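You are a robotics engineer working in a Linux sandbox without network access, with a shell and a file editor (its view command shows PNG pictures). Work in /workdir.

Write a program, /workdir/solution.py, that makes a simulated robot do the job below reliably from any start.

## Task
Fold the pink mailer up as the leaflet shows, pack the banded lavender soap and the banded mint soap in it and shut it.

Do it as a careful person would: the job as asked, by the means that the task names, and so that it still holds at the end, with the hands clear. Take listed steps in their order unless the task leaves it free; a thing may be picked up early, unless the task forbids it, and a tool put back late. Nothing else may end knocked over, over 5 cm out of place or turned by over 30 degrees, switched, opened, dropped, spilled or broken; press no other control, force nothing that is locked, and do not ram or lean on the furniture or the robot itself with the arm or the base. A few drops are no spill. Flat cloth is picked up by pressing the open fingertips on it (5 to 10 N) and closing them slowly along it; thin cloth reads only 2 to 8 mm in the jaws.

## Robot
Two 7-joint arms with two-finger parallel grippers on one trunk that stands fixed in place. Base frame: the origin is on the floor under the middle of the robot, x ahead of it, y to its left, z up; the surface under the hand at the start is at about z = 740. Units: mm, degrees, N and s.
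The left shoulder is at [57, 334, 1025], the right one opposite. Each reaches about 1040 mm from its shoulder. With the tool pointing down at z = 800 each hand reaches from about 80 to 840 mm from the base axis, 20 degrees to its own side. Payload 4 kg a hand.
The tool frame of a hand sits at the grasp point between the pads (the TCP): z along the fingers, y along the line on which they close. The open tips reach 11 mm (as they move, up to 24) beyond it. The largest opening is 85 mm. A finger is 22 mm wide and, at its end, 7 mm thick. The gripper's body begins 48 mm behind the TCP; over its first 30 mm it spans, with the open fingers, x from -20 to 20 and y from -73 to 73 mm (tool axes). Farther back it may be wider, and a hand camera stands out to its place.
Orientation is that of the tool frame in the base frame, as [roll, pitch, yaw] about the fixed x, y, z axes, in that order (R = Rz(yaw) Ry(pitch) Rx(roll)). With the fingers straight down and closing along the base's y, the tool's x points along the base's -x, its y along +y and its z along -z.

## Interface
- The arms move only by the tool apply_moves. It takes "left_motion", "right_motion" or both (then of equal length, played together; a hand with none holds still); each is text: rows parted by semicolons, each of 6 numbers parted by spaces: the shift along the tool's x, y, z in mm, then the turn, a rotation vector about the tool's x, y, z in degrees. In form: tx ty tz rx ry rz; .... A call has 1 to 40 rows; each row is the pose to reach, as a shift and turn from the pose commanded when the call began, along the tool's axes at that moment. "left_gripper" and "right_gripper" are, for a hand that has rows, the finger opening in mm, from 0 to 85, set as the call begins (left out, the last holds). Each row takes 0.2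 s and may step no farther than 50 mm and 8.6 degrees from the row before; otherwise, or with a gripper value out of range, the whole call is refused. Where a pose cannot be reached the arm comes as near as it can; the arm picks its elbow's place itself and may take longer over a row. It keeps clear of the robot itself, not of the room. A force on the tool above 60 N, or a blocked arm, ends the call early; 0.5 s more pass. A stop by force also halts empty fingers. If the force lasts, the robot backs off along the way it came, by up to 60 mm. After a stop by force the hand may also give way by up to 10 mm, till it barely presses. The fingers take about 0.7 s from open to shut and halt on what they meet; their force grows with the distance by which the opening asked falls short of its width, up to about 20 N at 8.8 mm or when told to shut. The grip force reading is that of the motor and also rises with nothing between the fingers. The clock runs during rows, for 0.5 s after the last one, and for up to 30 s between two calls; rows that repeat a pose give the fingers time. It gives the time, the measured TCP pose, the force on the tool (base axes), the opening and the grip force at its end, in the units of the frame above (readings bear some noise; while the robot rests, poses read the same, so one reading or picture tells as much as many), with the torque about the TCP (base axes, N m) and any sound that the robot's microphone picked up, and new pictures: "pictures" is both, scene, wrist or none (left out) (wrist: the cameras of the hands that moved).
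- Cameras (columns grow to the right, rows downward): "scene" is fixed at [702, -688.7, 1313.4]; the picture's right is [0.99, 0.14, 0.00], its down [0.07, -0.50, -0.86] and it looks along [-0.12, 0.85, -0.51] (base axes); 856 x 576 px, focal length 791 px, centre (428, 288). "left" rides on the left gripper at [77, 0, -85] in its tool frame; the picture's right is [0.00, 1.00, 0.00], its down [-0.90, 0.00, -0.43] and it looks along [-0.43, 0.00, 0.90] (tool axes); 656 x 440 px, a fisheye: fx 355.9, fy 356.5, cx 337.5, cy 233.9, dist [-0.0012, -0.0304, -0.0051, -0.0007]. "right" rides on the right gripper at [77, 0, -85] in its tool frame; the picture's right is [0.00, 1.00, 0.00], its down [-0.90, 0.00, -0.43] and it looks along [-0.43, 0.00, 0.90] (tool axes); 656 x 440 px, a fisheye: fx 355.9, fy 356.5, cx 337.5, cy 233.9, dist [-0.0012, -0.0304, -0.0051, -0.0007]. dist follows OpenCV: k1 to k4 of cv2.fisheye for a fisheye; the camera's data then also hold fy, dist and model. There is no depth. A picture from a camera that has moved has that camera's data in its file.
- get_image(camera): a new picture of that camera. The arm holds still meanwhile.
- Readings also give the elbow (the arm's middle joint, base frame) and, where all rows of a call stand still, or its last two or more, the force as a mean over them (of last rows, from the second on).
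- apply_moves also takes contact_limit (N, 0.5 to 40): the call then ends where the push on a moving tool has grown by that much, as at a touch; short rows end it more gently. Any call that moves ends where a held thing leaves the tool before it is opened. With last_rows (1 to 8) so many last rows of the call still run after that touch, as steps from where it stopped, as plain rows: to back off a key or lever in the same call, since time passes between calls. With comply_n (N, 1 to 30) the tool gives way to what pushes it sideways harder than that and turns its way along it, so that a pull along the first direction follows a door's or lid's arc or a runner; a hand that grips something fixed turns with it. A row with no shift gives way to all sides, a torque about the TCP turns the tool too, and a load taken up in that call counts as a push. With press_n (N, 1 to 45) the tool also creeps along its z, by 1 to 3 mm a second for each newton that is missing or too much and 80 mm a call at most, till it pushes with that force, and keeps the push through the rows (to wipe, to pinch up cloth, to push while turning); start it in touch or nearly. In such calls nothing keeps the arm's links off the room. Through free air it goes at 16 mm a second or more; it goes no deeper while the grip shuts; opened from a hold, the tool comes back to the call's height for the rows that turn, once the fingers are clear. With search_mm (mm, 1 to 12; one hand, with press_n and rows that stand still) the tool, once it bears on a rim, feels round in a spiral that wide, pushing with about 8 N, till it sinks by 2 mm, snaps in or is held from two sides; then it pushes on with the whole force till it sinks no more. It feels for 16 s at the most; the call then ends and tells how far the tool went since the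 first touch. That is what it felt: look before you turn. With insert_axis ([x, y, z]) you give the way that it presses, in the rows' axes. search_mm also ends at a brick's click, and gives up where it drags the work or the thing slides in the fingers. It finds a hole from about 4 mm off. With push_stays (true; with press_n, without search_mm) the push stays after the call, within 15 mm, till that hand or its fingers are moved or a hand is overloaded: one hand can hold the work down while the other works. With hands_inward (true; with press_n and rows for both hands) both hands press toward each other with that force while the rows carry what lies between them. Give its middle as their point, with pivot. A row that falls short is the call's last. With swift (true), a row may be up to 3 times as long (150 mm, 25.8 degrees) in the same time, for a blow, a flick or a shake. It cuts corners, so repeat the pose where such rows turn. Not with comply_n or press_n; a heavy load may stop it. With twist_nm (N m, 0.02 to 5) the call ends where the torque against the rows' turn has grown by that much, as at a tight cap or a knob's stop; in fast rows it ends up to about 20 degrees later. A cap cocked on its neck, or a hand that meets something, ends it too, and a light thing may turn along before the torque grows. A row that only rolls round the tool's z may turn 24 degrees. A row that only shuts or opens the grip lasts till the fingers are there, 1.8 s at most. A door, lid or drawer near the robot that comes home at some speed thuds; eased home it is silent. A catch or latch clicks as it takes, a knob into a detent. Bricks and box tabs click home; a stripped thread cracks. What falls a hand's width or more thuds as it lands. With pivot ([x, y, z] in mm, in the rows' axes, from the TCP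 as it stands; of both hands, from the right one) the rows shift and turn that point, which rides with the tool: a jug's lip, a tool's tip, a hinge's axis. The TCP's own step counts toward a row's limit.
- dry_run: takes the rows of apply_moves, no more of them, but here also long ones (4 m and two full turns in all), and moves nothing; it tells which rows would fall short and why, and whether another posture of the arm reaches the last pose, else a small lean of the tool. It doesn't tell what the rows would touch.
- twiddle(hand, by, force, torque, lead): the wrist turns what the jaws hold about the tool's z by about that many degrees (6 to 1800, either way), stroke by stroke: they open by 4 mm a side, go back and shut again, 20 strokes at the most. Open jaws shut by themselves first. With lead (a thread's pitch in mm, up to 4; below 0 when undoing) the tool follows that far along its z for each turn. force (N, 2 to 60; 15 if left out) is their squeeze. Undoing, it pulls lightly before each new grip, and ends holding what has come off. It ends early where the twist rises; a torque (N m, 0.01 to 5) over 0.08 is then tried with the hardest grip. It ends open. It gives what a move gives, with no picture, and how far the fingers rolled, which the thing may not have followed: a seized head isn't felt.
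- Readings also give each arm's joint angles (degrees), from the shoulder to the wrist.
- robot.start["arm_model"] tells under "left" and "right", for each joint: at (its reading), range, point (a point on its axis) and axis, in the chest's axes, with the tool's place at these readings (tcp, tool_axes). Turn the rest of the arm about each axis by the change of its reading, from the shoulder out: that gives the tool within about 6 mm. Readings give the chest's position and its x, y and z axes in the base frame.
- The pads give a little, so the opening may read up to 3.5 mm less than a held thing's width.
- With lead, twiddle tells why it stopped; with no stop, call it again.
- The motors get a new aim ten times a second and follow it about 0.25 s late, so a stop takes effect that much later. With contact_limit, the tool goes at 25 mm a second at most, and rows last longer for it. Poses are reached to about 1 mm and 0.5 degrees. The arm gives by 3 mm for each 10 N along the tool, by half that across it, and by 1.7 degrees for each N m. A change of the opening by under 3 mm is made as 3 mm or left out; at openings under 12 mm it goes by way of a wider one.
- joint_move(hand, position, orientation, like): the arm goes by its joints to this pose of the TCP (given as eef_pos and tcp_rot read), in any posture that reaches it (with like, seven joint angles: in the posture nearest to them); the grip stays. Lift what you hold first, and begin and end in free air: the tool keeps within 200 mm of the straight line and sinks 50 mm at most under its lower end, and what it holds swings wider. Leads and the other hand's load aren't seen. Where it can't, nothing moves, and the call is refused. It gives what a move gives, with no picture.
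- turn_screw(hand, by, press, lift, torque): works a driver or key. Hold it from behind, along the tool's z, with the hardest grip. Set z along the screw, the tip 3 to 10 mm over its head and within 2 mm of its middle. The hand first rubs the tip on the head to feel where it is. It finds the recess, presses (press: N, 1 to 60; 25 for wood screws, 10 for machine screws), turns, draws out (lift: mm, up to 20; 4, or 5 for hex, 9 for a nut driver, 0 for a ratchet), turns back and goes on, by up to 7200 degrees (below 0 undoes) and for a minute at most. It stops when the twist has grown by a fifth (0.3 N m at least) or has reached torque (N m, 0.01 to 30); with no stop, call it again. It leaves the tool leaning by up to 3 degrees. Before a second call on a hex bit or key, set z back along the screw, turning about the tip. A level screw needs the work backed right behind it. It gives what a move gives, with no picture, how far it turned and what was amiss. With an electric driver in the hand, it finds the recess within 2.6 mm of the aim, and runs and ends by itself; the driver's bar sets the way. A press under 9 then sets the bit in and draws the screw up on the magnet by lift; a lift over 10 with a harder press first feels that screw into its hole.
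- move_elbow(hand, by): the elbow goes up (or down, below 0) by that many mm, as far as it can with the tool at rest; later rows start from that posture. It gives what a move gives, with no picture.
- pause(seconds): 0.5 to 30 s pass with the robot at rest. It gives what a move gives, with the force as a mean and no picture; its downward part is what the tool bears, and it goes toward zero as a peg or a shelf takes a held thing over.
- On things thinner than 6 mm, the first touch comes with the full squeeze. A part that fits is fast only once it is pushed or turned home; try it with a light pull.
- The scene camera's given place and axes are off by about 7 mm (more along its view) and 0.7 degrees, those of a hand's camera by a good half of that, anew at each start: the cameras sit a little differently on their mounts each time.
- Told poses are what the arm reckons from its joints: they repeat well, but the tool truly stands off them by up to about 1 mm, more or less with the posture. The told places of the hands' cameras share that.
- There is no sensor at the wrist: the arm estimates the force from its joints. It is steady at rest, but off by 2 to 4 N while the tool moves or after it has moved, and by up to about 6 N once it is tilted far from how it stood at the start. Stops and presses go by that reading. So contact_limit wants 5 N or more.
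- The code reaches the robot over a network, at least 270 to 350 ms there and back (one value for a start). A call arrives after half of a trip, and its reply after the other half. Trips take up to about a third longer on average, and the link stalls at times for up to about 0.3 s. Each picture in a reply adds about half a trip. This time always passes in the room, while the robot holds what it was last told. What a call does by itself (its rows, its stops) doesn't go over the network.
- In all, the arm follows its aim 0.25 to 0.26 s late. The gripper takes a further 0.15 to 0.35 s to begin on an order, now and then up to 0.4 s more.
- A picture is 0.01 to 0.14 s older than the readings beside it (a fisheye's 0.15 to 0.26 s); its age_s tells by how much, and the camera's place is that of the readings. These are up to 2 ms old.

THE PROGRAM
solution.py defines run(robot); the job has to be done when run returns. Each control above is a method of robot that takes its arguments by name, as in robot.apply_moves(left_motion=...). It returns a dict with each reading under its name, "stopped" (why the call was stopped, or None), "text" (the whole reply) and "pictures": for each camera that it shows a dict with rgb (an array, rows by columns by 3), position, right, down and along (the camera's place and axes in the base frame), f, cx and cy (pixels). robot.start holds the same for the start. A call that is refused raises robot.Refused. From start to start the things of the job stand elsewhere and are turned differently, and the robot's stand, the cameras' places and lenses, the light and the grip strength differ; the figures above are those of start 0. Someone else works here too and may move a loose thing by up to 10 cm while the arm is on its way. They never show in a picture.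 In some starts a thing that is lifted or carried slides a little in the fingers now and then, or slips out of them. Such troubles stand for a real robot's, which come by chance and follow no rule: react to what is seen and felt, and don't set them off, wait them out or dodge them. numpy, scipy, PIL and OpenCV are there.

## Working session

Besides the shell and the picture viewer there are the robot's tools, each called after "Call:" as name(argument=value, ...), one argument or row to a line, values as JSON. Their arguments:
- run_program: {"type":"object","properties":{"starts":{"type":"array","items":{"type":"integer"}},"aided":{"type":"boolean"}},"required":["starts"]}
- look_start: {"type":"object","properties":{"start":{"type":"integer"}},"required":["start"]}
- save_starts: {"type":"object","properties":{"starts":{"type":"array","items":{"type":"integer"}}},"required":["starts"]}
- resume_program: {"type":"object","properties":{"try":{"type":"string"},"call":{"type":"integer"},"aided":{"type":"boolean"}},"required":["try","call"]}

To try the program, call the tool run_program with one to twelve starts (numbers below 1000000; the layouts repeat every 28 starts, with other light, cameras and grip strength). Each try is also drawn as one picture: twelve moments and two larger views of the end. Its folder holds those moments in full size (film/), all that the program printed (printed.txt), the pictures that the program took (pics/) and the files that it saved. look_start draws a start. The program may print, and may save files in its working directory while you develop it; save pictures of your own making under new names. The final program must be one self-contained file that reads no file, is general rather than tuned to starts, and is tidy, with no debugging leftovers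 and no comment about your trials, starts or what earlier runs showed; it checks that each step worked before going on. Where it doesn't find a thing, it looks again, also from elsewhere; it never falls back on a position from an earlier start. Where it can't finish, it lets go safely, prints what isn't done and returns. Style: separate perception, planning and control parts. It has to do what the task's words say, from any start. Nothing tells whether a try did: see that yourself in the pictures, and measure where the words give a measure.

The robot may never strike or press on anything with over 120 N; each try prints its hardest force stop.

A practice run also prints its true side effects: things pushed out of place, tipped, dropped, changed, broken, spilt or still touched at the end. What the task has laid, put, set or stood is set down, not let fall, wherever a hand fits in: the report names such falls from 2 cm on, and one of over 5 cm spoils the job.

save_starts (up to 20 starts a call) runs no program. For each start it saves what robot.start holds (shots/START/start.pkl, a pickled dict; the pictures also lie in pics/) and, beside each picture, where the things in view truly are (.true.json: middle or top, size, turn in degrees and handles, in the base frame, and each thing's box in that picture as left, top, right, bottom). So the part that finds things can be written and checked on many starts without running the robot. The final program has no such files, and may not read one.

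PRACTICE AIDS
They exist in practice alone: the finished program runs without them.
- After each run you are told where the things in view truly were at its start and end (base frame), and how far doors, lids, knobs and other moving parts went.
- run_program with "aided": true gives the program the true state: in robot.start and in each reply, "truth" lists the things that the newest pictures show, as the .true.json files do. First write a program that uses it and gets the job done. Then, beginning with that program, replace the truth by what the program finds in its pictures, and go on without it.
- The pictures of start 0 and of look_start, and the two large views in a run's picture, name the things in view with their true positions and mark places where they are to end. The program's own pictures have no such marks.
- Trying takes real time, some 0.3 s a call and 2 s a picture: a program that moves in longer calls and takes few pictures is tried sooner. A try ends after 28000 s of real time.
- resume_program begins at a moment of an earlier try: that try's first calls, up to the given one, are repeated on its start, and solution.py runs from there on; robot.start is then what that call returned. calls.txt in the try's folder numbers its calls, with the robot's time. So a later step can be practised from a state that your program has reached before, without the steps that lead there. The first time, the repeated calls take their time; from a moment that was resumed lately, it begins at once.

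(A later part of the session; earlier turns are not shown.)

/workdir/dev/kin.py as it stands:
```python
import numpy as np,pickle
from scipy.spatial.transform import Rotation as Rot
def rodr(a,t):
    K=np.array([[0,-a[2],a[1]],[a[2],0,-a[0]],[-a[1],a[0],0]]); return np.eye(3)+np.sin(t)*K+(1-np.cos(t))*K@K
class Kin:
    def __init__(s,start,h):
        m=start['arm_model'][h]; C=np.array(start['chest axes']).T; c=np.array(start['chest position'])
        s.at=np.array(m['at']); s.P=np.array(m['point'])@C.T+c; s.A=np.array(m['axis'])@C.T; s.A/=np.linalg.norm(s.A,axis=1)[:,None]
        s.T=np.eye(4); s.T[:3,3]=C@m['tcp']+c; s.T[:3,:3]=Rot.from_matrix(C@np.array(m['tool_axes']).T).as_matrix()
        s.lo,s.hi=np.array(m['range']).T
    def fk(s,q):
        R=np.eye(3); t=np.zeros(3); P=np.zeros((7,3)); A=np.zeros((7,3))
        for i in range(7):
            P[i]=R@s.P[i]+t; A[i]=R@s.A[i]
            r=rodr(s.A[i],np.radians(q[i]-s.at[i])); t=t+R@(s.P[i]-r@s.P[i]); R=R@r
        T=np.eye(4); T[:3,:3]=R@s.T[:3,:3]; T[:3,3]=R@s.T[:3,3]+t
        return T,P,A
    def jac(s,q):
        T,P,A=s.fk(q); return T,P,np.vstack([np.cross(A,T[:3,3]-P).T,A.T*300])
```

```bash
cd /workdir && cat src/57_sites.py src/50_route.py
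```

```text
class Sites:
    """Finds places on the table at which both arms can do some steps, and ways to slide the mailer there."""

    GOOD, FAIR = 14.0, 8.0
    GRID = np.stack(np.meshgrid(np.arange(340, 661, 20), np.arange(-600, 601, 30), np.arange(-140, -29, 10)), -1).reshape(-1, 3)
    BASE = np.array([(x * HALF_WIDTH, y * HALF_DEPTH, 0) for x in (-1, 1) for y in (-1, 1)])

    def __init__(self, planner):
        self.planner, self.room = planner, planner.room
        self.known = {}
        self.soap_cost = 2  # of a soap that has to be moved out of the way; grows when there is no room for it

    def support(self, points, places):
        return self.room.lookup(self.room.to_edge, placed(places, points)).min(-1)

    def around(self, mailer, places):
        """Room between the mailer's panels and the things on the table."""
        points = placed(places, mailer.locate(EDGE_PANELS[::4], EDGE_POINTS[::4])) + (0, 0, TABLE_Z)
        return self.room.lookup(self.room.space, points).min(-1)

    def judge(self, way, places):
        """For each place, the score of a way to fold and the joints along its stroke."""
        (grasp, stroke), planner = way, self.planner
        frames, each = np.array([on_table(*place) for place in places])[:, None], np.arange(len(places))
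        limits, others = np.inf, None
        if grasp:
            courses, scores = planner.work_scores(grasp.hand, frames @ grasp.path)
            balls = planner.arms[grasp.hand].balls(courses[:, :, -1])
            apart = np.linalg.norm(balls - planner.arms[stroke.hand].shoulder, axis=-1).mean(-1)
            best = (np.minimum(scores, self.GOOD) + apart / 30).argmax(1)
            limits, others = np.minimum(scores[each, best], self.support(grasp.feet, places)), balls[each, best, None, None]
        courses, scores = planner.work_scores(stroke.hand, frames @ stroke.path, others=others, hands_too=False)
        return np.minimum(limits, scores.max(1)), courses[each, scores.argmax(1)]

    def way_scores(self, way, places, soaps):
        known = self.known.setdefault(way, {})
        new = [place for place in map(tuple, places) if place not in known]
        if new:
            known.update(zip(new, self.judge(way, new)[0]))
        return np.array([known[place] for place in map(tuple, places)]), soaps_met(soaps, spread_over(places, low_parts(way)))

    def passing(self, way, place):
        """The balls of the arm that folds, along its stroke."""
        return self.planner.arms[way[1].hand].balls(self.judge(way, [place])[1][0])

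    def best_way(self, step, mailer, soaps, grasp):
        """The best way to do a step where the mailer is, keeping to the present grasp if there is little in it."""
        def merit(way):
            (score,), (met,) = self.way_scores(way, [mailer.place], soaps)
            return min(score, self.GOOD + 4) - 2 * self.soap_cost * met.sum() + 3 * (way[0] is grasp)

        return max(step.ways, key=merit)

    def slide(self, mailer, goal, soaps):
        """A way to the goal that keeps the mailer on the table and off the things on it, and the soaps that it meets."""
        middle = mailer.locate(EDGE_PANELS, EDGE_POINTS).mean(0, keepdims=True)
        ends = placed([mailer.place, goal], middle)[:, 0, :2]
        turn = wrap(goal[2] - mailer.place[2])
        share = np.linspace(0, 1, 4 + int(max(abs(turn) / 8, np.linalg.norm(ends[1] - ends[0]) / 20)))
        bulges = [(0, 0)] + [(size * cos(a), size * sin(a)) for size in (40, 90) for a in range(0, 360, 45)]
        paths, costs = [], []
        for total in [turn] + [turn - 360 * np.sign(turn)] * int(abs(turn) > 120):
            for timing in (share, np.clip(2 * share - 1, 0, 1), np.clip(2 * share, 0, 1)):
                for bulge in bulges:
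                    line = ends[0] + np.outer(share, ends[1] - ends[0]) + np.outer(sin(180 * share), bulge)
                    yaws = mailer.place[2] + total * timing
                    paths.append(np.c_[placed(np.c_[line, yaws], -middle)[:, 0, :2], yaws])
                    costs.append(np.linalg.norm(bulge) / 100 + 0.3 * (timing is not share) + abs(total) / 200)
        paths = np.array(paths)
        places, shape = paths.reshape(-1, 3), paths.shape[:2]
        around, under = self.around(mailer, places).reshape(shape), self.support(self.BASE, places).reshape(shape)
        free = (around.min(1) >= min(30, around[0, 0])) & (under.min(1) >= min(0, under[0, 0] - 10))
        met = soaps_met(soaps, spread_over(places, lying_parts(mailer)), margin=4).reshape(*shape, -1)[:, 1:].any(1)
        best = np.where(free, np.array(costs) + 2 * self.soap_cost * met.sum(1), np.inf).argmin()
        return (paths[best], met[best]) if free[best] else (None, None)

    def step_scores(self, steps, places, soaps, floors):
        """The worst of the steps' scores for each place, and the soaps met; places are given up under their floors."""
        scores, met = np.full(len(places), self.GOOD), np.zeros((len(places), len(soaps)), bool)
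        for step in steps:
            alive = np.flatnonzero(scores > floors)
            if not len(alive):
                break
            way_scores, way_met = map(np.array, zip(*(self.way_scores(way, places[alive], soaps) for way in step.ways)))
            best = (np.minimum(way_scores, self.GOOD) - self.soap_cost * way_met.sum(-1)).argmax(0), np.arange(len(alive))
            scores[alive] = np.minimum(scores[alive], way_scores[best])
            met[alive] |= way_met[best]
        return scores, met

    def choose(self, mailer, steps, soaps, least):
        """The way to the best place for some steps, which is a single place if it is best to stay, or None."""
        places = np.vstack([mailer.place, self.GRID[self.support(self.BASE, self.GRID) > -10]])
        change = places - mailer.place
        costs = 2.5 + np.linalg.norm(change[:, :2], axis=1) / 100 + abs(wrap(change[:, 2])) / 60
        around = self.around(mailer, places) - 20
        costs[0], around[0] = 0, np.inf
        limits = np.minimum(self.GOOD, np.minimum(self.support(self.BASE, places) / 2 + 6, around))
        order = np.array([i for i in np.argsort(costs - limits) if limits[i] > least], int)
        best, best_merit = None, -np.inf
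        for batch in np.split(order, np.arange(60, len(order), 60)):
            batch = batch[limits[batch] - costs[batch] > best_merit]
            scores, met = self.step_scores(steps, places[batch], soaps, np.maximum(least, best_merit + costs[batch]))
            merits = np.minimum(scores, limits[batch]) - costs[batch] - self.soap_cost * met.sum(1)
            merits[scores <= least] = -np.inf
            for i in np.argsort(-merits):
                if merits[i] <= best_merit:
                    break
                path, swept = self.slide(mailer, places[batch[i]], soaps) if batch[i] else (places[:1], met[i])
                merit = -np.inf if path is None else merits[i] - self.soap_cost * (swept & ~met[i]).sum()
                if merit > best_merit:
                    best, best_merit = path, merit
        return best

    def next_place(self, mailer, steps, soaps, together, enough):
        """Stays if the first few steps score enough here; else gives the way to where as many as possible can be done."""
        here = mailer.place[None]
        score = self.step_scores(steps[:together], here, soaps, -np.inf)[0][0]
        if min(score, self.support(self.BASE, here)[0] / 2 + 8) > enough:
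            return here
        for count, least in [(n, self.FAIR) for n in range(len(steps), together - 1, -1)] + [(together, 4), (together, 0)]:
            path = self.choose(mailer, steps[:count], soaps, least)
            if path is not None:
                return path if distance_between(path[-1], mailer.place) > 15 else here
        return here

    def grasp_to_slide(self, grasps, path):
        """The grasp that takes the mailer farthest along a way, and that part of the way."""
        for share in (1, 0.7, 0.4):
            part = path[:max(2, round(share * len(path)))]
            frames = np.array([on_table(*place) for place in part])

            def merit(grasp):
                poses = np.concatenate([frames[0] @ grasp.path, frames @ grasp.grip, frames[-1] @ grasp.path[::-1]])
                return min(self.planner.work_scores(grasp.hand, poses[None])[1].max(), self.support(grasp.feet, part).min())

            merits = np.minimum([merit(grasp) for grasp in grasps], self.GOOD + 6) - np.arange(len(grasps)) / len(grasps)
            if merits.max() > 8:
                break
        return grasps[merits.argmax()], part

    def soap_score(self, hand, poses, mailer):
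        path = key_poses([raised(poses[0], 20)] + poses)
        return min(self.GOOD, self.planner.work_scores(hand, path[None], box=keep_out(mailer))[1].max())

    def pick(self, soap, grips, mailer, halves=()):
        """The best hand, grip and frame to take a soap by, with its score and, of some halves of the box, the one to lay it in."""
        choices = []
        for hand in HANDS:
            for rank, grip in enumerate(grips):
                laid = {half: grip.in_box(half, mailer.frame) for half in halves}
                limits = {half: self.planner.work_scores(hand, np.array([[raised(p, 200), raised(p, 100), p]]))[1].max()
                          for half, p in laid.items()} or {None: self.GOOD}
                half = max(limits, key=lambda half: min(limits[half], self.GOOD) + (half != hand))
                for turn in (0, 180):
                    frame = grip.frame(soap, turn)
                    score = min(limits[half], self.soap_score(hand, [frame @ p for p in poses_of(grip.hover + grip.take)], mailer))
                    choices.append((score - rank * 0.8, Pick(hand, grip, turn, half, score)))
        return max(choices, key=lambda choice: choice[0])[1]

    def spot_aside(self, pick, soap, mailer, balls, other_soaps, next_grips):
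        """A frame in which a soap can be set down out of the way of some balls, and taken up again, or None."""
        shoulder = self.planner.arms[pick.hand].shoulder[:2]
        spots = np.stack(np.meshgrid(np.arange(200, 800, 20.0), np.arange(-1000, 1000, 20.0)), -1).reshape(-1, 2)
        reach = np.linalg.norm(spots - shoulder, axis=1)
        room = np.minimum(self.room.lookup(self.room.to_edge, spots) + 15, self.room.lookup(self.room.to_things, spots))
        spots, room, reach = (a[(reach > 300) & (reach < 720) & (room > 50)] for a in (spots, room, reach))
        balls = np.vstack([balls] + [(x, y, 0, 55) for x, y, _ in other_soaps])
        gaps = np.array([(np.linalg.norm(balls[:, :2] - spot, axis=1) - balls[:, 3]).min() for spot in spots])
        costs = (np.linalg.norm(spots - soap[:2], axis=1) / 4 + np.maximum(reach, 620) / 2
                 - np.minimum(gaps, 130) - 2 * np.minimum(room, 80))
        poses = poses_of(pick.grip.hover + pick.grip.take)
        for least in (self.FAIR, 3):
            for i in [i for i in np.argsort(costs) if gaps[i] > 55][:60]:
                for turn in (0, 45, -45):
                    frame = on_table(*spots[i], bearing(spots[i] - shoulder) - 90 + turn)
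                    if (self.soap_score(pick.hand, [frame @ p for p in poses], mailer) > least
                            and self.pick(pick.grip.soap_place(frame), next_grips, mailer).score > least + 3):
                        return frame
        self.soap_cost += 6
        return None


@dataclass
class Pick:
    hand: str
    grip: SoapGrip
    turn: float
    half: str
    score: float
    name: str = None


def low_parts(way):
    return np.vstack([stroke.low for stroke in way if stroke])


def lying_parts(mailer):
    """Points (as balls) of the panels that are low enough to push a soap."""
    points = mailer.locate(EDGE_PANELS[::2], EDGE_POINTS[::2])
    return np.pad(points[points[:, 2] < 25], ((0, 0), (0, 1)))


def spread_over(places, balls):
    """Balls of the mailer's frame for each of some places."""
    return np.dstack([placed(places, balls[:, :3]), np.tile(balls[:, 3], (len(places), 1))])


def soaps_met(soaps, balls, margin=8):
    """For each set of balls, which of the soaps it comes near."""
    met = np.zeros((len(balls), len(soaps)), bool)
    half = np.array([SOAP[1], SOAP[0], 2 * SOAP[2]]) / 2
    for i, (x, y, yaw) in enumerate(soaps if balls.size else ()):
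        met[:, i] = box_clearance(balls[..., :3], balls[..., 3], pose((x, y, 0), rot('z', yaw)), -half, half) < margin
    return met

def key_poses(poses, step=60, turn=16):
    """A path thinned out or filled in to about even steps, for judging it."""
    kept = [poses[0]]
    for candidate in poses[1:-1]:
        change = inverse(kept[-1]) @ candidate
        if np.linalg.norm(change[:3, 3]) > step / 2 or np.linalg.norm(to_rotvec(change[:3, :3])) > turn / 2:
            kept.append(candidate)
    return np.array(kept[:1] + subdivide(kept[0], kept[1:] + poses[-1:], step, turn))


def keep_out(mailer):
    """The box around all that stands up from the mailer: its frame and two corners."""
    points = mailer.locate(EDGE_PANELS, EDGE_POINTS)
    points = np.vstack([points[points[:, 2] > 15], [(-HALF_WIDTH, -HALF_DEPTH, 0), (HALF_WIDTH, HALF_DEPTH, 0)]])
    return mailer.frame, points.min(0), points.max(0)


def box_clearance(balls, radii, frame, low, high):
    local = apply(inverse(frame), balls)
    return (np.linalg.norm(np.maximum(0, np.maximum(low - local, local - high)), axis=-1) - radii).min(-1)


def trunk_clearance(balls):
    """Distance from the robot's mast and from the plate that its arms stand on."""
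    mast = (np.linalg.norm(balls[..., :2], axis=-1) - RADII - 45).min(-1)
    count = len(HAND_BALLS) + 4
    return np.minimum(mast, box_clearance(balls[..., :count, :], RADII[:count], np.eye(4), (-130, -430, 0), (130, 430, 900)))


def arm_clearance(balls, others, hands_too=True):
    squares = (balls ** 2).sum(-1)[..., None] + (others ** 2).sum(-1)[..., None, :] - 2 * balls @ others.swapaxes(-1, -2)
    gaps = np.sqrt(abs(squares)) - (RADII[:, None] + RADII)
    if not hands_too:
        gaps[..., :len(HAND_BALLS), :len(HAND_BALLS)] = np.inf
    return gaps.min((-1, -2))


def lifted_clear(hand_pose, box, extra=0):
    for height in range(0, 300, 15):
        balls = apply(raised(hand_pose, height), HAND_BALLS[:, :3])
        if box_clearance(balls, HAND_BALLS[:, 3], *box) > 20 and (balls[:, 2] - HAND_BALLS[:, 3]).min() > TABLE_Z + 60:
            break
    return raised(hand_pose, height + extra)


@dataclass
class Trip:
    """A hand that is to get from where it is to the first of some poses, in a posture that suits them all."""
    hand: str
    joints: np.ndarray
    now: np.ndarray
    poses: list
    mailer: Mailer
    others: np.ndarray          # balls of the other arm
    other_holds: bool           # the hands then work side by side
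    passing: np.ndarray = None  # balls of the other arm on the way that it will take later

    @property
    def obstacles(self):
        return {'others': self.others, 'hands_too': not self.other_holds, 'passing': self.passing}


@dataclass
class Route:
    """Up from where the hand is, over by the joints, and down to where its work begins."""
    rise: np.ndarray
    swings: list  # of (pose, joints)
    score: float


class Planner:
    """Judges paths by the room that they leave to the joints and around the arm.

    A score is in degrees of joint travel; a clearance counts half a degree for each mm.
    """

    ROLLS = np.arange(-75.0, 76, 15)
    AMPLE = 22.0

    def __init__(self, start, room):
        self.arms = {hand: Arm(start, hand) for hand in HANDS}
        self.room = room

    def work_scores(self, hand, paths, **obstacles):
        """For each path and each roll of the upper arm, the joints along the path and their score."""
        joints = self.arms[hand].postures(paths[:, 0], self.ROLLS)
        course, short = self.arms[hand].follow(joints, np.repeat(paths, len(self.ROLLS), axis=0))
        course = course.reshape(len(paths), len(self.ROLLS), -1, 7)
        return course, self.course_scores(hand, course, short.reshape(len(paths), -1), **obstacles)

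    def course_scores(self, hand, course, short, others=None, hands_too=True, passing=None, box=None):
        arm = self.arms[hand]
        balls = arm.balls(course)
        clearance = np.minimum(trunk_clearance(balls), self.room.clearance(balls, RADII) + 10)
        if box:
            clearance = np.minimum(clearance, box_clearance(balls, RADII, *box) + 20)
        if others is not None:
            clearance = np.minimum(clearance, arm_clearance(balls, others, hands_too) + 10)
        if passing is not None:
            clearance = np.minimum(clearance, arm_clearance(balls[..., -1:, :, :], passing, False).min(-1)[..., None] + 20)
        return np.minimum(arm.margin(course), clearance / 2).min(-1) - 3 * np.maximum(0, short - 2)

    def suits(self, trip, joints, drop):
        """The score of a posture, with the hand above the first pose, for a trip's work."""
        course, short = self.arms[trip.hand].follow(joints[None], key_poses([drop] + trip.poses)[None])
        return self.course_scores(trip.hand, course, short, **trip.obstacles)[0]

    def air_clearance(self, balls, others, box):
        """Least clearance on ways through free air; it counts a little more where an end of the way is tight."""
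        clearance = np.minimum.reduce([trunk_clearance(balls), self.room.clearance(balls, RADII),
                                       arm_clearance(balls, others), box_clearance(balls, RADII, *box),
                                       (balls[..., 2] - RADII).min(-1) - TABLE_Z - 30])
        return clearance.min(-1) + np.clip(20 - np.minimum(clearance[..., 0], clearance[..., -1]), 0, 15)

    def swing_clearance(self, trip, first, last, box):
        """Least clearance on the straight ways in joint space from one posture to each of some others."""
        balls = self.arms[trip.hand].balls(first + (last - first)[:, None] * np.linspace(0, 1, 15)[:, None])
        # The robot takes another way where the tool would stray or sink too far.
        tips = balls[..., :2, :].mean(-2)
        chord = tips[:, :1] + (tips[:, -1:] - tips[:, :1]) * np.linspace(0, 1, 15)[:, None]
        stray = np.linalg.norm(tips[:, :, None] - chord[:, None], axis=-1).min(-1).max(-1)
        sink = tips[:, [0, -1], 2].min(1) - tips[..., 2].min(1)
        return np.minimum(self.air_clearance(balls, trip.others, box), np.minimum(220 - stray, 75 - sink).clip(-5))

    def straight_way(self, trip):
        """Poses that lead up, straight over and to above the trip's first pose, if that leaves ample room."""
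        arm, box = self.arms[trip.hand], keep_out(trip.mailer)
        for turns, more in ((0, 0), (1, 0), (0, 50), (1, 50)):
            rise, drop = lifted_clear(trip.now, box, more), lifted_clear(trip.poses[0], box, more)
            way, upward = [rise] + glide(rise, drop, turns), key_poses([trip.now, rise])
            (course,), (short,) = arm.follow(trip.joints[None], np.concatenate([upward, key_poses(way, 40)])[None])
            if (short < 2 and arm.margin(course).min() > 12
                    and self.air_clearance(arm.balls(course[len(upward):]), trip.others, box) > 24
                    and self.suits(trip, course[-1], drop) > self.AMPLE - 4):
                return way
        return None

    def route(self, trip):
        """The best way by the joints."""
        arm, box, best = self.arms[trip.hand], keep_out(trip.mailer), None
        rest = self.resting_pose(trip.hand, trip.mailer.place)
        stops = arm.postures(rest[None], self.ROLLS[3:8:2])
        for rise_more, drop_more in ((0, 0), (60, 60), (120, 0), (0, 120), (140, 140)):
            rise, drop = lifted_clear(trip.now, box, rise_more), lifted_clear(trip.poses[0], box, drop_more)
            ((*_, risen),), (short,) = arm.follow(trip.joints[None], key_poses([trip.now, rise])[None])
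            (courses,), (scores,) = self.work_scores(trip.hand, key_poses([drop] + trip.poses)[None], **trip.obstacles)
            strain = 3 * max(0, short - 2) + 2 * max(0, min(8, arm.margin(trip.joints)) - arm.margin(risen))
            goals, scores = courses[:, 0], np.minimum(scores, self.AMPLE) - strain - (rise_more + drop_more) / 100
            for stop, first_leg in [(None, np.inf)] + list(zip(stops, self.swing_clearance(trip, risen, stops, box))):
                origin = risen if stop is None else stop
                clearance = np.minimum(first_leg, self.swing_clearance(trip, origin, goals, box))
                total = scores - np.maximum(0, 30 - clearance) - np.abs(goals - origin).max(1) / 60 - 5 * (stop is not None)
                i = total.argmax()
                if best is None or total[i] > best.score:
                    best = Route(rise, ([] if stop is None else [(rest, stop)]) + [(drop, goals[i])], total[i])
            if best.score > self.AMPLE - 6:
                break
        return best

    def resting_pose(self, hand, work):
        """High up, and turned outward from the work."""
        x, y, _ = self.arms[hand].shoulder
        away = np.clip(bearing(work[:2] - (x, y)) - 60 * SIDE[hand], -90, 90)
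        return tool((x + 370 * cos(away), y + 370 * sin(away), TABLE_Z + 360), away)

    def look_pose(self, hand, target, camera, height, others=None):
        """Fingers pointing at a spot on the table from as nearly overhead as the arm allows."""
        toward = bearing(self.arms[hand].shoulder[:2] - target)
        leans, turns = np.reshape(np.meshgrid([0, 12, 24, 36, 48, 56], [0, -30, 30]), (2, -1))
        poses = np.array([backed(tool((*target, TABLE_Z), camera + turn, leaning(toward, lean)), height / cos(lean))
                          for lean, turn in zip(leans, turns)])
        scores = self.work_scores(hand, poses[:, None], others=others)[1].max(1)
        return poses[(np.minimum(scores, self.AMPLE) - leans / 4 - abs(turns) / 10).argmax()]
```

```bash
cd /workdir && cat runs/045_start245/printed.txt | cut -c1-420; echo; cat runs/045_start237/printed.txt | cut -c1-420; echo; cat runs/046*/printed.txt | cut -c1-300; ls runs | tail -20
```

```text
[0 0s] finding the things: [558.  362.7   8.9] e(-0.0 -0.3 -0.1) l [ 340.  551. -258.] e[-3.5 -0.4  1.9] m [865. 587. -41.] e[-5.4  2.4  2.4]
[19 61s] front wall: pick l l t0 s50 sc14 w50 STOP[29] stopped in row 18 (left hand): the force on the tool changed by as muc G31l L37r e(-0.3 -0.1 -0.0) slidel [558. 363.   9.]>[400. 330. -90.] L42r e(-0.2 -0.3 0.1) G43l L51r e(-0.5 -0.5 0.1) S51r L60r FW=38 e(-0.2 -0.6 -0.3)
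[60 182s] front wall: G61l L69r e(-0.3 -0.7 -0.4) slidel [473. 333. -42.]>[400. 330. -90.] L74r e(-0.2 -1.0 0.1) G75l L81r e(0.1 -0.7 0.2) S81r L90r FW=77 e(-0.6 -0.1 0.1)
[90 269s] back wall: G93r L103l e(-0.6 -0.4 -0.0) FW77/90 slider [444. 327. -65.]>[400. 330. -90.] L108l e(0.3 0.0 -0.1) FW77/90 G110r L116l e(0.2 -0.0 -0.2) S116l L127l BW=27 e(0.4 0.7 0.1)
[127 386s] back wall: G129l L137r e(0.4 0.2 0.3) S137r L147r BW=85 e(-0.2 -0.0 0.2) LBE1/-8 RBE1/-8
[147 460s] right back ear: STOP[148] stopped in row 3 (left hand): the held thing left the tool; the comman G149l L158r e(0.0 0.0 0.3) FW77/90 LBE1/-8 RBE1/-8 S158r L168r RBE=83 e(-0.2 0.3 0.3) FW77/90 BW85/74 LBE1/-8
[168 529s] right front ear: S168r L181r RFE=81 e(0.6 -1.7 0.1) FW77/90 BW85/74 LBE1/-8
[181 577s] left back ear: G184r L193l e(1.3 0.0 0.0) FW77/90 BW85/74 LBE1/-8 S193l L203l LBE=85 e(1.0 -0.6 0.0) FW77/90 BW85/75
[203 640s] left front ear: S203l L215l LFE=80 e(1.2 -0.7 0.0) FW77/90 BW85/76
[215 671s] back wall: S215l L224l BW=80 e(0.4 -1.1 0.1) FW77/90
[224 697s] left outer wall: G226r L236l e(0.8 -0.2 0.1) FW77/90 slider [405. 330. -94.]>[440. 330. -90.] L241l e(0.7 0.0 0.1) FW77/90 S241l STOP[251] stopped in row 2 (left hand): the held thing left the tool; the comman STOP[257] stopped in row 2 (left hand): the held thing left the tool; the comman L264l LOW=31 e(0.5 0.0 -0.3) BW88/77 LOW31/40 LWT92/34 LIW88/68
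Trouble in folding the left outer wall: it stands at 31 degrees
[266 818s] left outer wall: L269l LOW=30 e(0.8 -1.8 -0.2) FW89/80 BW88/77 LOW30/40 LWT92/34 LIW88/68 LFE90/82 G269r L278l e(0.4 -0.0 -0.4) BW88/77 LOW30/40 LWT92/34 LIW88/68 S278l
Trouble in folding the left outer wall: the left jaws stopped at 56 mm
[292 883s] left outer wall: L296l LOW=31 e(0.8 -0.8 -0.2) FW89/80 BW88/79 LOW31/41 LWT92/34 LIW88/68 LFE90/82 G296r L305l e(0.7 0.4 -0.2) BW88/78 LOW31/41 LWT92/34 LIW88/68 S305l
Trouble in folding the left outer wall: the left jaws stopped at 57 mm
[319 954s] left outer wall: L323l LOW=29 e(1.4 -1.1 -0.5) FW89/80 LOW29/40 LWT92/34 LIW88/68 LFE90/82 LBE90/79 G323r L332l e(0.7 0.5 0.2) BW88/81 LOW29/40 LWT92/34 LIW88/68 LBE90/79 S332l
Trouble in folding the left outer wall: the left jaws stopped at 57 mm
[342 1019s] taking the hands away: STOP[345] stopped in row 2 (left hand): the held thing left the tool; the comman
Not done: folding the left outer wall, folding the right outer wall, packing the lavender soap, packing the mint soap, folding the tuck flap, folding the right wing, folding the left wing, folding the lid
FW80 BW82 L-0 TF1 LOW46 LWT34 LIW68 LFE80 LBE87 LW1 ROW-0 RWT-0 RIW-0 RFE82 RBE88 RW0
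calls 347 sim 1032 real 2124 {'apply_moves': [229, 675], 'joint_move': [40, 323], 'pause': [6, 38]}

[0 0s] finding the things: [577.4  48.7 -24.3] e(-1.8 -0.0 -0.3) l [505. 319. -41.] e[-4.2  0.9  0.8] m [ 904.    3. -268.] e[-1.9 -1.2 -0.7]
[18 50s] front wall: G18l L24r e(-1.2 0.4 -0.3) S24r L33r FW=38 e(-0.9 -0.9 0.3)
[33 86s] front wall: G34l L40r e(-1.5 -0.5 0.2) S40r L49r FW=83 e(-0.6 -0.1 0.2)
[49 115s] back wall: pick l l t0 s50 sc14 w50 STOP[63] stopped in row 18 (left hand): the force on the tool changed by as muc G65l L76r e(-1.3 -0.5 0.0) FW83/90 slidel [584.  52. -23.]>[ 480.   90. -100.] L81r e(0.3 -1.5 -0.2) FW83/90 G83l L89r e(0.3 -1.5 -0.3) S89r L99r BW=26 e(0.6 -0.8 0.3)
[99 236s] back wall: G100l L106r e(0.4 -1.2 0.3) S106r L115r BW=87 e(1.9 -1.4 0.2) LBE-0/-12 RBE-1/-12
[115 287s] right back ear: STOP[116] stopped in row 3 (left hand): the held thing left the tool; the comman G117l L125r e(1.5 -1.2 0.2) FW83/90 LBE-0/-12 RBE-1/-12 S125r L136r RBE=85 e(0.9 -0.9 -0.0) FW83/90 BW87/76 LBE-0/-12
[136 351s] right front ear: S136r L145r RFE=82 e(-0.2 -1.6 -0.1) FW83/90 BW87/76 LBE-0/-12
[145 386s] left back ear: G148r L157l e(-1.0 -1.3 0.0) FW83/90 BW87/76 LBE-0/-12 S157l L168l LBE=83 e(-0.8 -1.2 0.0) FW83/90 BW87/76
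[168 462s] left front ear: S168l L181l LFE=80 e(1.0 -1.4 -0.0) FW83/90 BW87/78
[181 500s] back wall: G184l L193r e(1.1 -0.8 -0.5) BW87/78 slidel [479.  89. -98.]>[540.  30. -90.] L198r e(1.1 -1.2 -0.2) FW83/90 BW87/78 G201r L211l e(-0.9 -1.8 0.0) BW87/78 S211l L222l BW=87 e(-1.8 -2.1 -0.0)
[222 620s] left outer wall: S222l STOP[229] stopped in row 10 (left hand): the held thing left the tool; the comma heard:click, click L244l LOW=88 e(-1.0 -2.5 0.0)
[244 674s] right outer wall: G247l L256r e(0.5 -1.4 0.0) S256r STOP[262] stopped in row 10 (right hand): the held thing left the tool; the comm heard:click, click L277r ROW=87 e(-1.3 -1.5 0.3)
[277 756s] packing the lavender soap: STOP[278] stopped in row 2 (left hand): the held thing left the tool; the comman pick l l t8 s50 sc14 w50 L297l e(-0.8 -1.8 -0.3)
[297 805s] packing the mint soap: pick m r t50 s50 sc10 w50 STOP[307] stopped in row 18 (right hand): the force on the tool changed by as mu pick m r t8 s50 sc14 w50 STOP[322] stopped in row 18 (right hand): the force on the tool changed by as mu L328r e(0.4 -1.6 -0.4)
[328 892s] tuck flap: G328r L336l e(-1.4 -1.6 -0.2) S336l STOP[344] stopped in row 4 (left hand): the held thing left the tool; the comman L351l TF=57 e(-1.1 -1.8 0.1)
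[351 963s] right wing: STOP[352] stopped in row 2 (right hand): the held thing left the tool; the comma G355l L364r e(-0.4 -1.3 0.2) S364r L375r RW=102 e(-0.5 -1.6 0.1)
[375 1038s] left wing: STOP[376] stopped in row 2 (left hand): the held thing left the tool; the comman G379r L388l e(-0.9 -1.5 0.1) S388l L399l LW=102 e(-0.4 -1.4 -0.1)
[399 1114s] lid: STOP[400] stopped in row 2 (right hand): the held thing left the tool; the comma L405l e(-0.4 -1.5 -0.2) S405l STOP[411] stopped in row 4 (left hand): the held thing left the tool; the comman L419l L=88 e(-1.1 -2.3 -0.3) LW90/101 RW90/101
[419 1159s] taking the hands away:
The mailer is folded, packed and shut.
FW89 BW91 L91 TF89 LOW90 LWT92 LIW87 LFE90 LBE90 LW101 ROW90 RWT93 RIW86 RFE90 RBE90 RW101
calls 421 sim 1170 real 2333 {'apply_moves': [305, 899], 'joint_move': [26, 200], 'pause': [10, 68]}

start BW76 L0 LW0 LOW0 LWT-1 LIW0 LFE82 LBE87 L218l e(1.4 -0.7 0.0) FW77/90 BW85/76
n0 BW76 L0 LW0 LBE86 RBE88 w0.0 give [-0.   0.1  0.1]
n1 BW91 L0 LW2 LBE86 RBE88 w0.0 give [-0.5 -0.7  1. ]
n2 BW92 L2 LW5 LBE86 RBE88 w0.0 give [-0.7 -0.4  0.3]
n3 BW92 L5 LW9 LBE86 RBE88 w0.0 give [-0.3  0.2  0.9]
n4 BW85 L1 LW1 LBE86 RBE88 w0.0 give [-0.5 -0.2  0.1]
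look BW79 L1 LW1 LOW0 LWT-1 LIW1 LFE82 LBE86 L228l e(0.5 -0.8 0.1) FW77/90
s0 BW78 LOW0 LWT-1 LIW1 LFE82 LBE86 w12.4 give [ 0.4 -0.6  0.1] rtl3(j7)
s1 BW77 LOW0 LWT-0 LIW0 LFE82 LBE86 w12.4 give [-3.7  0.9  0.8]
s2 BW77 LOW1 LWT1 LIW1 LFE82 LBE86 w12.0 give [-3.4  0.9  1.1]
s3 BW77 LOW10 LWT8 LIW7 LFE82 LBE86 w12.4 give [-0.3  0.3  0.7]
s4 BW77 LOW85 LWT4 LIW4 LFE89 LBE88 w0.0 give [-0.8  0.1  0.3]
s5 BW77 LOW86 LWT4 LIW3 LFE89 LBE88 w43.9 give [-0.2  0.3  0.2]
s6 BW78 LOW90 LWT64 LIW80 LFE90 LBE94 w44.9 give [-0.5 -0.   0.9]
s7 BW78 LOW89 LWT61 LIW103 LFE89 LBE89 w23.9 give [-0.7  0.4 -0. ]
s8 BW79 LOW90 LWT60 LIW120 LFE90 LBE90 w9.2 give [-1.1  0.1 -0.4]
s9 BW80 LOW90 LWT59 LIW120 LFE90 LBE90 w9.2 give [-0.9  0.1  2.6]
s10 BW80 LOW90 LWT60 LIW120 LFE90 LBE90 w9.2 give [-0.9  0.1  5.5]
s11 BW80 LOW90 LWT55 LIW114 LFE90 LBE90 w24.4 give [-0.5 -0.3  5.8]
s12 BW79 LOW51 LWT34 LIW69 LFE86 LBE87 w23.9 give [-0.8 -0.6  0.3]
s13 BW79 LOW43 LWT37 LIW73 LFE85 LBE87 w0.0 give [-0.4  0.1  0.3]
s14 BW80 LOW36 LWT38 LIW84 LFE84 LBE81 w0.0 give [-2.9  0.1 16.5]
s15 BW79 LOW40 LWT34 LIW69 LFE85 LBE87 w0.0 give [ 0.8 -0.  -0.2] STOP[245] stopped in row 2 (left hand): the held thing left the tool; the comman
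FW90 BW79 L0 TF1 LOW40 LWT34 LIW69 LFE85 LBE87 LW1 ROW0 RWT-0 RIW-0 RFE82 RBE88 RW0
calls 246 sim 750 real 249 {'joint_move': [4, 33], 'apply_moves': [23, 46]}
037_start13
037_start19
037_start2
037_start20
037_start21
037_start26
037_start27
037_start9
038_start0
038_start22
039_start22
040_start22
041_start22
042_start0
042_start22
043_start0
044_start0
045_start237
045_start245
046_start245
```

```bash
cd /workdir && sed -n 1,189p dev/sim.py
```

```text
"""My own rough replica of card, hands and arm kinematics, with the robot's interface."""
import numpy as np, mujoco, pickle, cv2, sys
from scipy.spatial.transform import Rotation as Rot
sys.path.insert(0,'/workdir/dev')
from kin import Kin
def reach(w):
    y=37-(85-w)/2; return 11+np.sqrt(57.5**2-y*y)-44
def rect(x0,x1,y0,y1): return [(x0,y0),(x1,y0),(x1,y1),(x0,y1)]
def panels():
    P=[('',None,None,None,rect(-88,88,-54,54),0),('front wall','',(0,-54),(-1,0),rect(-85,85,-118.5,-54),220),('back wall','',(0,54),(1,0),rect(-85,85,54,119),220),
       ('lid','back wall',(0,119),(1,0),rect(-77,77,119,223.5),200),
       ('tuck flap','lid',(0,223.5),(1,0),[(-71.5,223.5),(71.5,223.5),(71.5,262),(66,276),(51.5,282),(-51.5,282),(-66,276),(-71.5,262)],143)]
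    for s,n in((1,'right '),(-1,'left ')):
        m=lambda L,t=1:[(s*x,t*y) for x,y in L]
        ear=[(85,57.8),(131,57.8),(135,60),(135,100),(110,114.5),(85,117)]
        P+=[(n+'outer wall','',(88*s,0),(0,-s),m(rect(88,153.2,-54.5,54.5)),108),(n+'wall top',n+'outer wall',(153.2*s,0),(0,-s),m(rect(153.2,160.1,-53,53)),104),
            (n+'inner wall',n+'wall top',(160.1*s,0),(0,-s),m([(160.1,-51),(222,-48.5),(222,48.5),(160.1,51)]),102),
            (n+'front ear','front wall',(85*s,-86.8),(0,-s),m(ear,-1),60),(n+'back ear','back wall',(85*s,86.8),(0,-s),m(ear),60),
            (n+'lid wing','lid',(77*s,170),(0,-s),m([(77,121),(97,127),(114,137),(126,151),(132,167),(132,198),(77,217.5)]),80)]
    return P
def f3(v,k=1e-3): return ' '.join('%.6f'%(x*k) for x in v)
def build(M,soaps):
    P=panels(); asset=''
    def body(name,org):
        nonlocal asset
        n,par,piv,ax,poly,L=next(p for p in P if p[0]==name); o=np.array(piv or (0,0),float); q=np.array(poly,float)-o
        asset+='<mesh name="m%s" vertex="%s"/>'%(n,' '.join(f3((x,y,z)) for x,y in q for z in(-1.5,1.5)))
        g='<geom name="c:%s" type="mesh" mesh="m%s" density="170" class="card"/>'%(n,n)
        if len(poly)==4 and poly[0][1]==poly[1][1]: g='<geom name="c:%s" type="box" pos="%s" size="%s" density="170" class="card"/>'%(n,f3([*q.mean(0),0]),f3([*np.ptp(q,axis=0)/2,1.5]))
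        kids=''.join(body(p[0],o) for p in P if p[1]==name)
        if par is None: return '<body name="b" pos="%s" quat="%s"><freejoint/>%s%s</body>'%(f3(M[:3,3]+(0,0,1.5)),f3(Rot.from_matrix(M[:3,:3]).as_quat(scalar_first=True),1),g,kids)
        return '<body name="b%s" pos="%s"><joint name="%s" axis="%s" range="-60 170" armature="2e-5" damping="%g" solreflimit="0.004 1"/>%s%s</body>'%(n,f3([*(o-org),0]),n,f3([*ax,0],1),2e-5*L,g,kids)
    card=body('',None); hands=''
    for h in('left','right'):
        def box(n,x0,x1,y0,y1,z0,z1): return '<geom name="%s:%s" type="box" pos="%s" size="%s" class="hand"/>'%(h,n,f3(((x0+x1)/2,(y0+y1)/2,(z0+z1)/2)),f3((abs(x1-x0)/2,abs(y1-y0)/2,abs(z1-z0)/2)))
        def cyl(n,r,z0,z1): return '<geom name="%s:%s" type="cylinder" pos="%s" size="%s" class="hand"/>'%(h,n,f3((0,0,(z0+z1)/2)),f3((r,abs(z1-z0)/2)))
        fing=''
        for s in(1,-1):
            asset+='<mesh name="l%s%d" vertex="%s"/>'%(h,s,' '.join(f3((x,s*y,z)) for x in(-14,14) for y,z in((4,-38),(20,-38),(31,-48),(46,-72),(30,-72),(4,-50))))
            fing+='<body name="%s%d"><joint name="%s%d" type="slide" axis="0 %d 0" range="0 0.045" solreflimit="0.004 1" damping="60" armature="0.3"/><inertial pos="0 0 0" mass="0.05" diaginertia="1e-5 1e-5 1e-5"/>%s<geom name="%s:link%d" type="mesh" mesh="l%s%d" class="hand"/></body>'%(h,s,h,s,s,box('pad%d'%s,-11,11,0,s*7.5,-38,0),h,s,h,s)
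        asset+='<mesh name="k%s" vertex="%s"/>'%(h,' '.join(f3((x,s*y,z)) for x in(-19,19) for s in(1,-1) for y,z in((45,-48),(64,-60),(64,-78),(40,-90))))
        hands+='<body name="%s" gravcomp="1"><freejoint name="%s"/><inertial pos="0 0 0" mass="2" diaginertia="0.02 0.02 0.02"/>%s<geom name="%s:knuckles" type="mesh" mesh="k%s" class="hand"/>%s</body>'%(h,h,fing,h,h,
            cyl('base',38,-90,-165)+cyl('wrist',44,-165,-330)+box('camera',66,99,-14,14,-84,-118)+box('stalk',30,70,-6,6,-105,-130)+box('module',30,82,-46,46,-140,-168)+box('plug',-53,-35,-18,18,-85,-128))
    sp=''.join('<body name="s%s" pos="%s" euler="0 0 %f"><freejoint/><geom name="s:%s" type="box" size="0.039 0.025 0.0095" mass="0.07" class="card"/></body>'%(n,f3(c),y,n) for n,c,y in soaps)
    return '''<mujoco><option timestep="0.001" integrator="implicitfast" cone="elliptic" impratio="5" noslip_iterations="4"><flag multiccd="enable"/></option>
<default><geom solref="0.003 1" solimp="0.98 0.999 0.0005"/><default class="card"><geom friction="0.4"/></default><default class="hand"><geom friction="0.55" mass="0"/></default></default>
<asset>%s</asset><worldbody><geom name="table" type="plane" pos="0 0 0.74" size="3 3 1" friction="0.4"/>%s%s%s</worldbody>
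<contact><exclude body1="left1" body2="left-1"/><exclude body1="right1" body2="right-1"/></contact></mujoco>'''%(asset,card,hands,sp)
def pose(p,R):
    T=np.eye(4); T[:3,:3]=R; T[:3,3]=p; return T
def segdist(a,b,c,d):
    t=np.linspace(0,1,12)[:,None]; return np.linalg.norm((a+(b-a)*t)[:,None]-(c+(d-c)*t)[None],axis=2).min()
class Refused(Exception): pass
class Sim:
    Refused=Refused
    def __init__(s,x,y,yaw,start=22,soaps=(),physics=True,stiff=1.0,bias=None,preset={}):
        S=pickle.load(open('/workdir/shots/%d/start.pkl'%start,'rb')); s.physics=physics; s.stiff=stiff
        s.m=m=mujoco.MjModel.from_xml_string(build(pose((x,y,740),Rot.from_euler('z',yaw,degrees=True).as_matrix()),soaps)); s.d=mujoco.MjData(m)
        s.P=[p for p in panels() if p[1] is not None]; s.qa=np.array([m.joint(p[0]).qposadr[0] for p in s.P]); s.da=np.array([m.joint(p[0]).dofadr[0] for p in s.P]); s.len=np.array([p[5] for p in s.P]); s.top=np.zeros(len(s.P))
        s.H=('left','right'); s.K={h:Kin(S,h) for h in s.H}; s.q={h:np.array(S[h+'_joint angles']) for h in s.H}; s.cmd={h:s.K[h].fk(s.q[h])[0] for h in s.H}
        s.w={h:85. for h in s.H}; s.aim=dict(s.w); s.F={h:np.zeros(3) for h in s.H}; s.soaps=soaps; s.seen={}; s.worst={}; s.calls=0; s.t=0; s.latched=set(); s.bias=bias or {h:np.zeros(3) for h in s.H}
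        for i,p in enumerate(s.P):
            v=preset.get(''.join(w[0] for w in p[0].split()).upper())
            if v: s.top[i]=v; s.d.qpos[s.qa[i]]=np.radians(min(90,.53*v-7+.0006*v*v) if 'top' not in p[0] and 'inner' not in p[0] and 'outer' not in p[0] else 90)
        for h in s.H:
            s.put(h)
            for k in(1,-1): s.d.joint(h+str(k)).qpos=0.0425
        s.run(s.cmd,0.1); s.start=s.reply(); s.start.update({k:S[k] for k in('arm_model','chest axes','chest position')})
    def put(s,h):
        j=s.d.joint(h); j.qpos[:3]=(s.cmd[h][:3,3]+s.bias[h])/1000; j.qpos[3:]=Rot.from_matrix(s.cmd[h][:3,:3]).as_quat(scalar_first=True); j.qvel[:]=0
    def warn(s,key,val,txt):
        if key not in s.seen or val>s.seen[key][0]: s.seen[key]=(val,txt)
    def arms(s,G):
        pts={}
        for h in s.H:
            K=s.K[h]; q=s.q[h]
            for i in range(6):
                T,P,J=K.jac(q); e=np.r_[G[h][:3,3]-T[:3,3],Rot.from_matrix(G[h][:3,:3]@T[:3,:3].T).as_rotvec()*300]
                if np.linalg.norm(e)<0.1: break
                q=q+np.degrees(J.T@np.linalg.solve(J@J.T+25*np.eye(6),e))
            s.q[h]=q; pts[h]=P; mg=np.minimum(q-K.lo,K.hi-q); j=mg.argmin()
            if mg[j]<8: s.warn((h,'lim',j),-mg[j],'%s j%d=%.0f'%(h,j+1,q[j]))
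            sg=np.hypot(q[5],.4*(q[4]%180-90))
            if sg<12: s.warn((h,'sing'),-sg,'%s sing=%.0f'%(h,sg))
            if np.linalg.norm(e)>1: s.warn((h,'reach'),np.linalg.norm(e),'%s short %.0f'%(h,np.linalg.norm(e)))
            dp=min(segdist(P[a],P[b],np.array([0,0,700.]),np.array([0,0,1900.])) for a,b in((1,3),(3,5),(5,6)))
            if dp<115: s.warn((h,'pole'),-dp,'%s pole %.0f'%(h,dp))
        for h in s.H: pts[h]=np.vstack([pts[h],G[h][:3,3]-150*G[h][:3,2]])
        L=((1,3),(3,5),(5,7)); da=min(segdist(pts['left'][a],pts['left'][b],pts['right'][c],pts['right'][d]) for a,b in L for c,d in L)
        if da<105: s.warn('arms',-da,'arms %.0f'%da)
    def run(s,G,dur):
        m,d=s.m,s.d; n=int(dur/0.004) ; A=dict(s.cmd); s.t+=dur
        for t in(.5,1): s.arms({h:pose(A[h][:3,3]*(1-t)+G[h][:3,3]*t,A[h][:3,:3]@Rot.from_rotvec(Rot.from_matrix(A[h][:3,:3].T@G[h][:3,:3]).as_rotvec()*t).as_matrix()) for h in s.H})
        s.cmd=dict(G)
        if not s.physics:
            for h in s.H: s.put(h); s.w[h]=s.aim[h]
            mujoco.mj_forward(m,d); return
        Q={h:Rot.from_matrix(A[h][:3,:3])*Rot.from_rotvec(Rot.from_matrix(A[h][:3,:3].T@G[h][:3,:3]).as_rotvec()*np.arange(1,n+1)[:,None]/n) for h in s.H}; Q={h:Q[h].as_quat(scalar_first=True) for h in s.H}
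        J={h:m.joint(h) for h in s.H}; e=np.zeros(3)
        for h in s.H:
            a=J[h].dofadr[0]; m.dof_damping[a:a+3]=90; m.dof_damping[a+3:a+6]=1.2
        for i in range(n):
            t=(i+1)/n
            for h in s.H:
                qa,a=J[h].qposadr[0],J[h].dofadr[0]; R=d.xmat[J[h].bodyid[0]].reshape(3,3)
                dp=(A[h][:3,3]*(1-t)+G[h][:3,3]*t+s.bias[h])/1000-d.qpos[qa:qa+3]; F=1600*dp+1200*R[:,2]*(R[:,2]@dp)
                mujoco.mju_subQuat(e,Q[h][i],d.qpos[qa+3:qa+7]); d.qfrc_applied[a:a+3]=F+(0,0,0.98); d.qfrc_applied[a+3:a+6]=34*e; s.F[h]=-F
                s.w[h]+=np.clip(s.aim[h]-(8.8 if s.aim[h]==0 else 0)-s.w[h],-.5,.5); f1,f2=d.joint(h+'1'),d.joint(h+'-1'); w=(f1.qpos[0]+f2.qpos[0])*1000
                g=np.clip((max(s.w[h],-8.8)-w)*2.3,-20,20); c=(f2.qpos[0]-f1.qpos[0])*8000
                f1.qfrc_applied[0]=g+c; f2.qfrc_applied[0]=g-c
                for k in('1','-1'): m.body(h+k).pos[2]=reach(np.clip(w,0,85))/1000
            th=np.degrees(d.qpos[s.qa]); s.top=np.maximum(s.top,th); rest=np.maximum(0,.53*s.top-7+.0006*s.top**2); top=np.maximum(s.top,13)
            k=s.stiff*s.len*1e-3*np.minimum(top/15,1)*(1+top/500)/(top-rest)
            m.jnt_stiffness[m.dof_jntid[s.da]]=np.degrees(k); m.qpos_spring[s.qa]=np.radians(rest)
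            s.latch(th)
            mujoco.mj_step(m,d,4)
            if i%12==0: s.contacts()
    def latch(s,th):
        a={p[0]:t for p,t in zip(s.P,th)}
        for n in('left ','right '):
            if n not in s.latched and a[n+'outer wall']>80 and a[n+'wall top']+a[n+'inner wall']>174: s.latched.add(n)
            if n in s.latched:
                for i,p in enumerate(s.P):
                    if p[0] in(n+'outer wall',n+'wall top',n+'inner wall'): s.m.qpos_spring[s.qa[i]]=np.pi/2; s.m.jnt_stiffness[s.m.dof_jntid[s.da[i]]]=8
        if len(s.latched)==2:
            for i,p in enumerate(s.P):
                if p[0] in('front wall','back wall'): s.m.qpos_spring[s.qa[i]]=np.radians(getattr(s,'bw',89)); s.m.jnt_stiffness[s.m.dof_jntid[s.da[i]]]=6
    def contacts(s,show=False):
        m,d=s.m,s.d; f=np.zeros(6); tot={}
        for i in range(d.ncon):
            c=d.contact[i]; a,b=sorted((m.geom(c.geom1).name,m.geom(c.geom2).name)); mujoco.mj_contactForce(m,d,i,f); tot[a,b]=tot.get((a,b),0)+f[0]
        for (a,b),v in tot.items():
            hand=[x for x in(a,b) if x.startswith(s.H)]
            if show and v>0.2 and not(b=='table' and not hand): print('      %s | %s %.1f'%(a,b,v))
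            if v>0.2 and hand and(len(hand)==2 or 'pad' not in hand[0] or v>40): s.warn((a,b),v,'%s|%s %.1fN'%(a,b,v))
    def gaps(s):
        m,d=s.m,s.d
        G={h:[g for g in range(m.ngeom) if m.geom(g).name.startswith(h)] for h in s.H}
        v,a,b=min((mujoco.mj_geomDistance(m,d,a,b,0.03,None),a,b) for a in G['left'] for b in G['right'])
        if v<0.01: s.warn('gap',-v,'gap %s|%s %.0f'%(m.geom(a).name,m.geom(b).name,v*1000))
    def reply(s):
        d=s.d; o={'time_s':s.t,'stopped':None,'text':'time_s','pictures':{}}; mujoco.mj_forward(s.m,d)
        for h in s.H:
            b=d.body(h); o.update({h+'_eef_pos':b.xpos*1000-s.bias[h],h+'_tcp_rot':Rot.from_matrix(b.xmat.reshape(3,3)).as_euler('xyz',degrees=True),h+'_force':s.F[h],h+'_joint angles':s.q[h].copy(),
                h+'_grip_width':(d.joint(h+'1').qpos[0]+d.joint(h+'-1').qpos[0])*1000})
        def thing(n,b):
            R=b.xmat.reshape(3,3); return {'name':n,'centre':b.xpos*1000,'yaw':np.degrees(np.arctan2(R[1,0],R[0,0])),'tilt':np.degrees(np.arccos(min(1,R[2,2])))}
        o['truth']=[thing('pink mailer',d.body('b'))]+[{'name':'pink mailer '+p[0],'now':np.degrees(d.qpos[a]),'pivot':d.body('b'+p[0]).xpos*1000} for p,a in zip(s.P,s.qa)]+[thing(n,d.body('s'+n)) for n,_,_ in s.soaps]
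        if s.seen: print('    ! [%d]'%s.calls,'; '.join(t for v,t in s.seen.values())); s.seen={}
        return o
    def apply_moves(s,**kw):
        s.calls+=1; rows={}
        for h in s.H:
            if kw.get(h+'_motion'):
                v=np.array([r.split() for r in kw[h+'_motion'].split(';')],float); rows[h]=[s.cmd[h]@pose(r[:3],Rot.from_rotvec(r[3:],degrees=True).as_matrix()) for r in v]
            if kw.get(h+'_gripper') is not None: s.aim[h]=kw[h+'_gripper']
        for i in range(len(next(iter(rows.values())))): s.run({h:rows[h][i] if h in rows else s.cmd[h] for h in s.H},0.2); s.gaps()
        s.run(s.cmd,0.5 if s.aim==s.w else 0.8); return s.reply()
    def joint_move(s,hand,position,orientation,like):
        s.calls+=1; old=s.cmd[hand]; s.cmd[hand]=pose(position,Rot.from_euler('xyz',orientation,degrees=True).as_matrix()); s.carry(old,s.cmd[hand]); s.t+=np.abs(s.q[hand]-like).max()/20+1; s.q[hand]=np.array(like); s.put(hand); s.run(s.cmd,0.1); s.gaps(); return s.reply()
    def carry(s,A,B):
        for n,_,_ in s.soaps:
            b=s.d.body('s'+n)
            if np.linalg.norm(b.xpos*1000-A[:3,3])<35:
                T=B@np.linalg.inv(A)@pose(b.xpos*1000,b.xmat.reshape(3,3)); a=s.m.jnt_qposadr[s.m.body('s'+n).jntadr[0]]
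                s.d.qpos[a:a+3]=T[:3,3]/1000; s.d.qpos[a+3:a+7]=Rot.from_matrix(T[:3,:3]).as_quat(scalar_first=True)
    def pause(s,seconds): s.calls+=1; s.run(s.cmd,0.2); s.t+=seconds; return s.reply()
    def get_image(s,camera): s.calls+=1; return s.reply()
    def draw(s,views=((200,30),(-90,0),(180,0),(-90,90)),k=1.25,size=(380,330),c=None):
        """orthographic views (azimuth of the viewer and elevation, mailer frame)"""
        m,d=s.m,s.d; b=d.body('b'); yaw=np.arctan2(b.xmat[3],b.xmat[0]); out=[]
        from scipy.spatial import ConvexHull
        for az,el in getattr(s,"views",None) or views:
            a,e=np.radians(az)+yaw,np.radians(el); v=np.array([np.cos(a)*np.cos(e),np.sin(a)*np.cos(e),np.sin(e)]); r=np.array([-np.sin(a),np.cos(a),0]); u=np.cross(v,r)
            im=np.full((size[1],size[0],3),235,np.uint8); zb=np.full(im.shape[:2],-1e9); o=b.xpos*1000+b.xmat.reshape(3,3)@np.array(c or(0,0,70))
            for g in range(1,m.ngeom):
                z=m.geom_size[g]; t=m.geom_type[g]; n=m.geom(g).name
                if t==7: i=m.geom_dataid[g]; V=m.mesh_vert[m.mesh_vertadr[i]:][:m.mesh_vertnum[i]]
                elif t==6: V=np.array([(x,y,w) for x in(-1,1) for y in(-1,1) for w in(-1,1)])*z
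                else: V=np.array([(z[0]*np.cos(p),z[0]*np.sin(p),w*z[1]) for p in np.arange(12)*np.pi/6 for w in(-1,1)])
                V=((V@d.geom_xmat[g].reshape(3,3).T+d.geom_xpos[g])*1000-o)@np.array([r,-u,v]).T*k+(size[0]/2,size[1]/2,0)
                col=np.array((170,150,245) if n[0]=='c' else (90,200,90) if n[0]=='s' else (200,130,80) if n[0]=='l' else (120,120,120))*(1.0 if 'ear' not in n and 'wing' not in n and 'pad' not in n else .75)
                H=ConvexHull(V,qhull_options='QJ')
                for tri,eq in zip(H.simplices,H.equations):
                    if eq[2]<0.02: continue
                    mk=np.zeros(im.shape[:2],np.uint8); cv2.fillConvexPoly(mk,np.round(V[tri,:2]*16).astype(np.int32),1,8,4); yy,xx=np.nonzero(mk)
                    zz=np.minimum(-(eq[0]*xx+eq[1]*yy+eq[3])/eq[2],V[tri,2].max()); ok=zz>zb[yy,xx]; zb[yy[ok],xx[ok]]=zz[ok]; im[yy[ok],xx[ok]]=col*(0.62+0.38*(eq[:3]@(0.4,-0.5,0.77)))
            out.append(im)
        return np.hstack(out)
```

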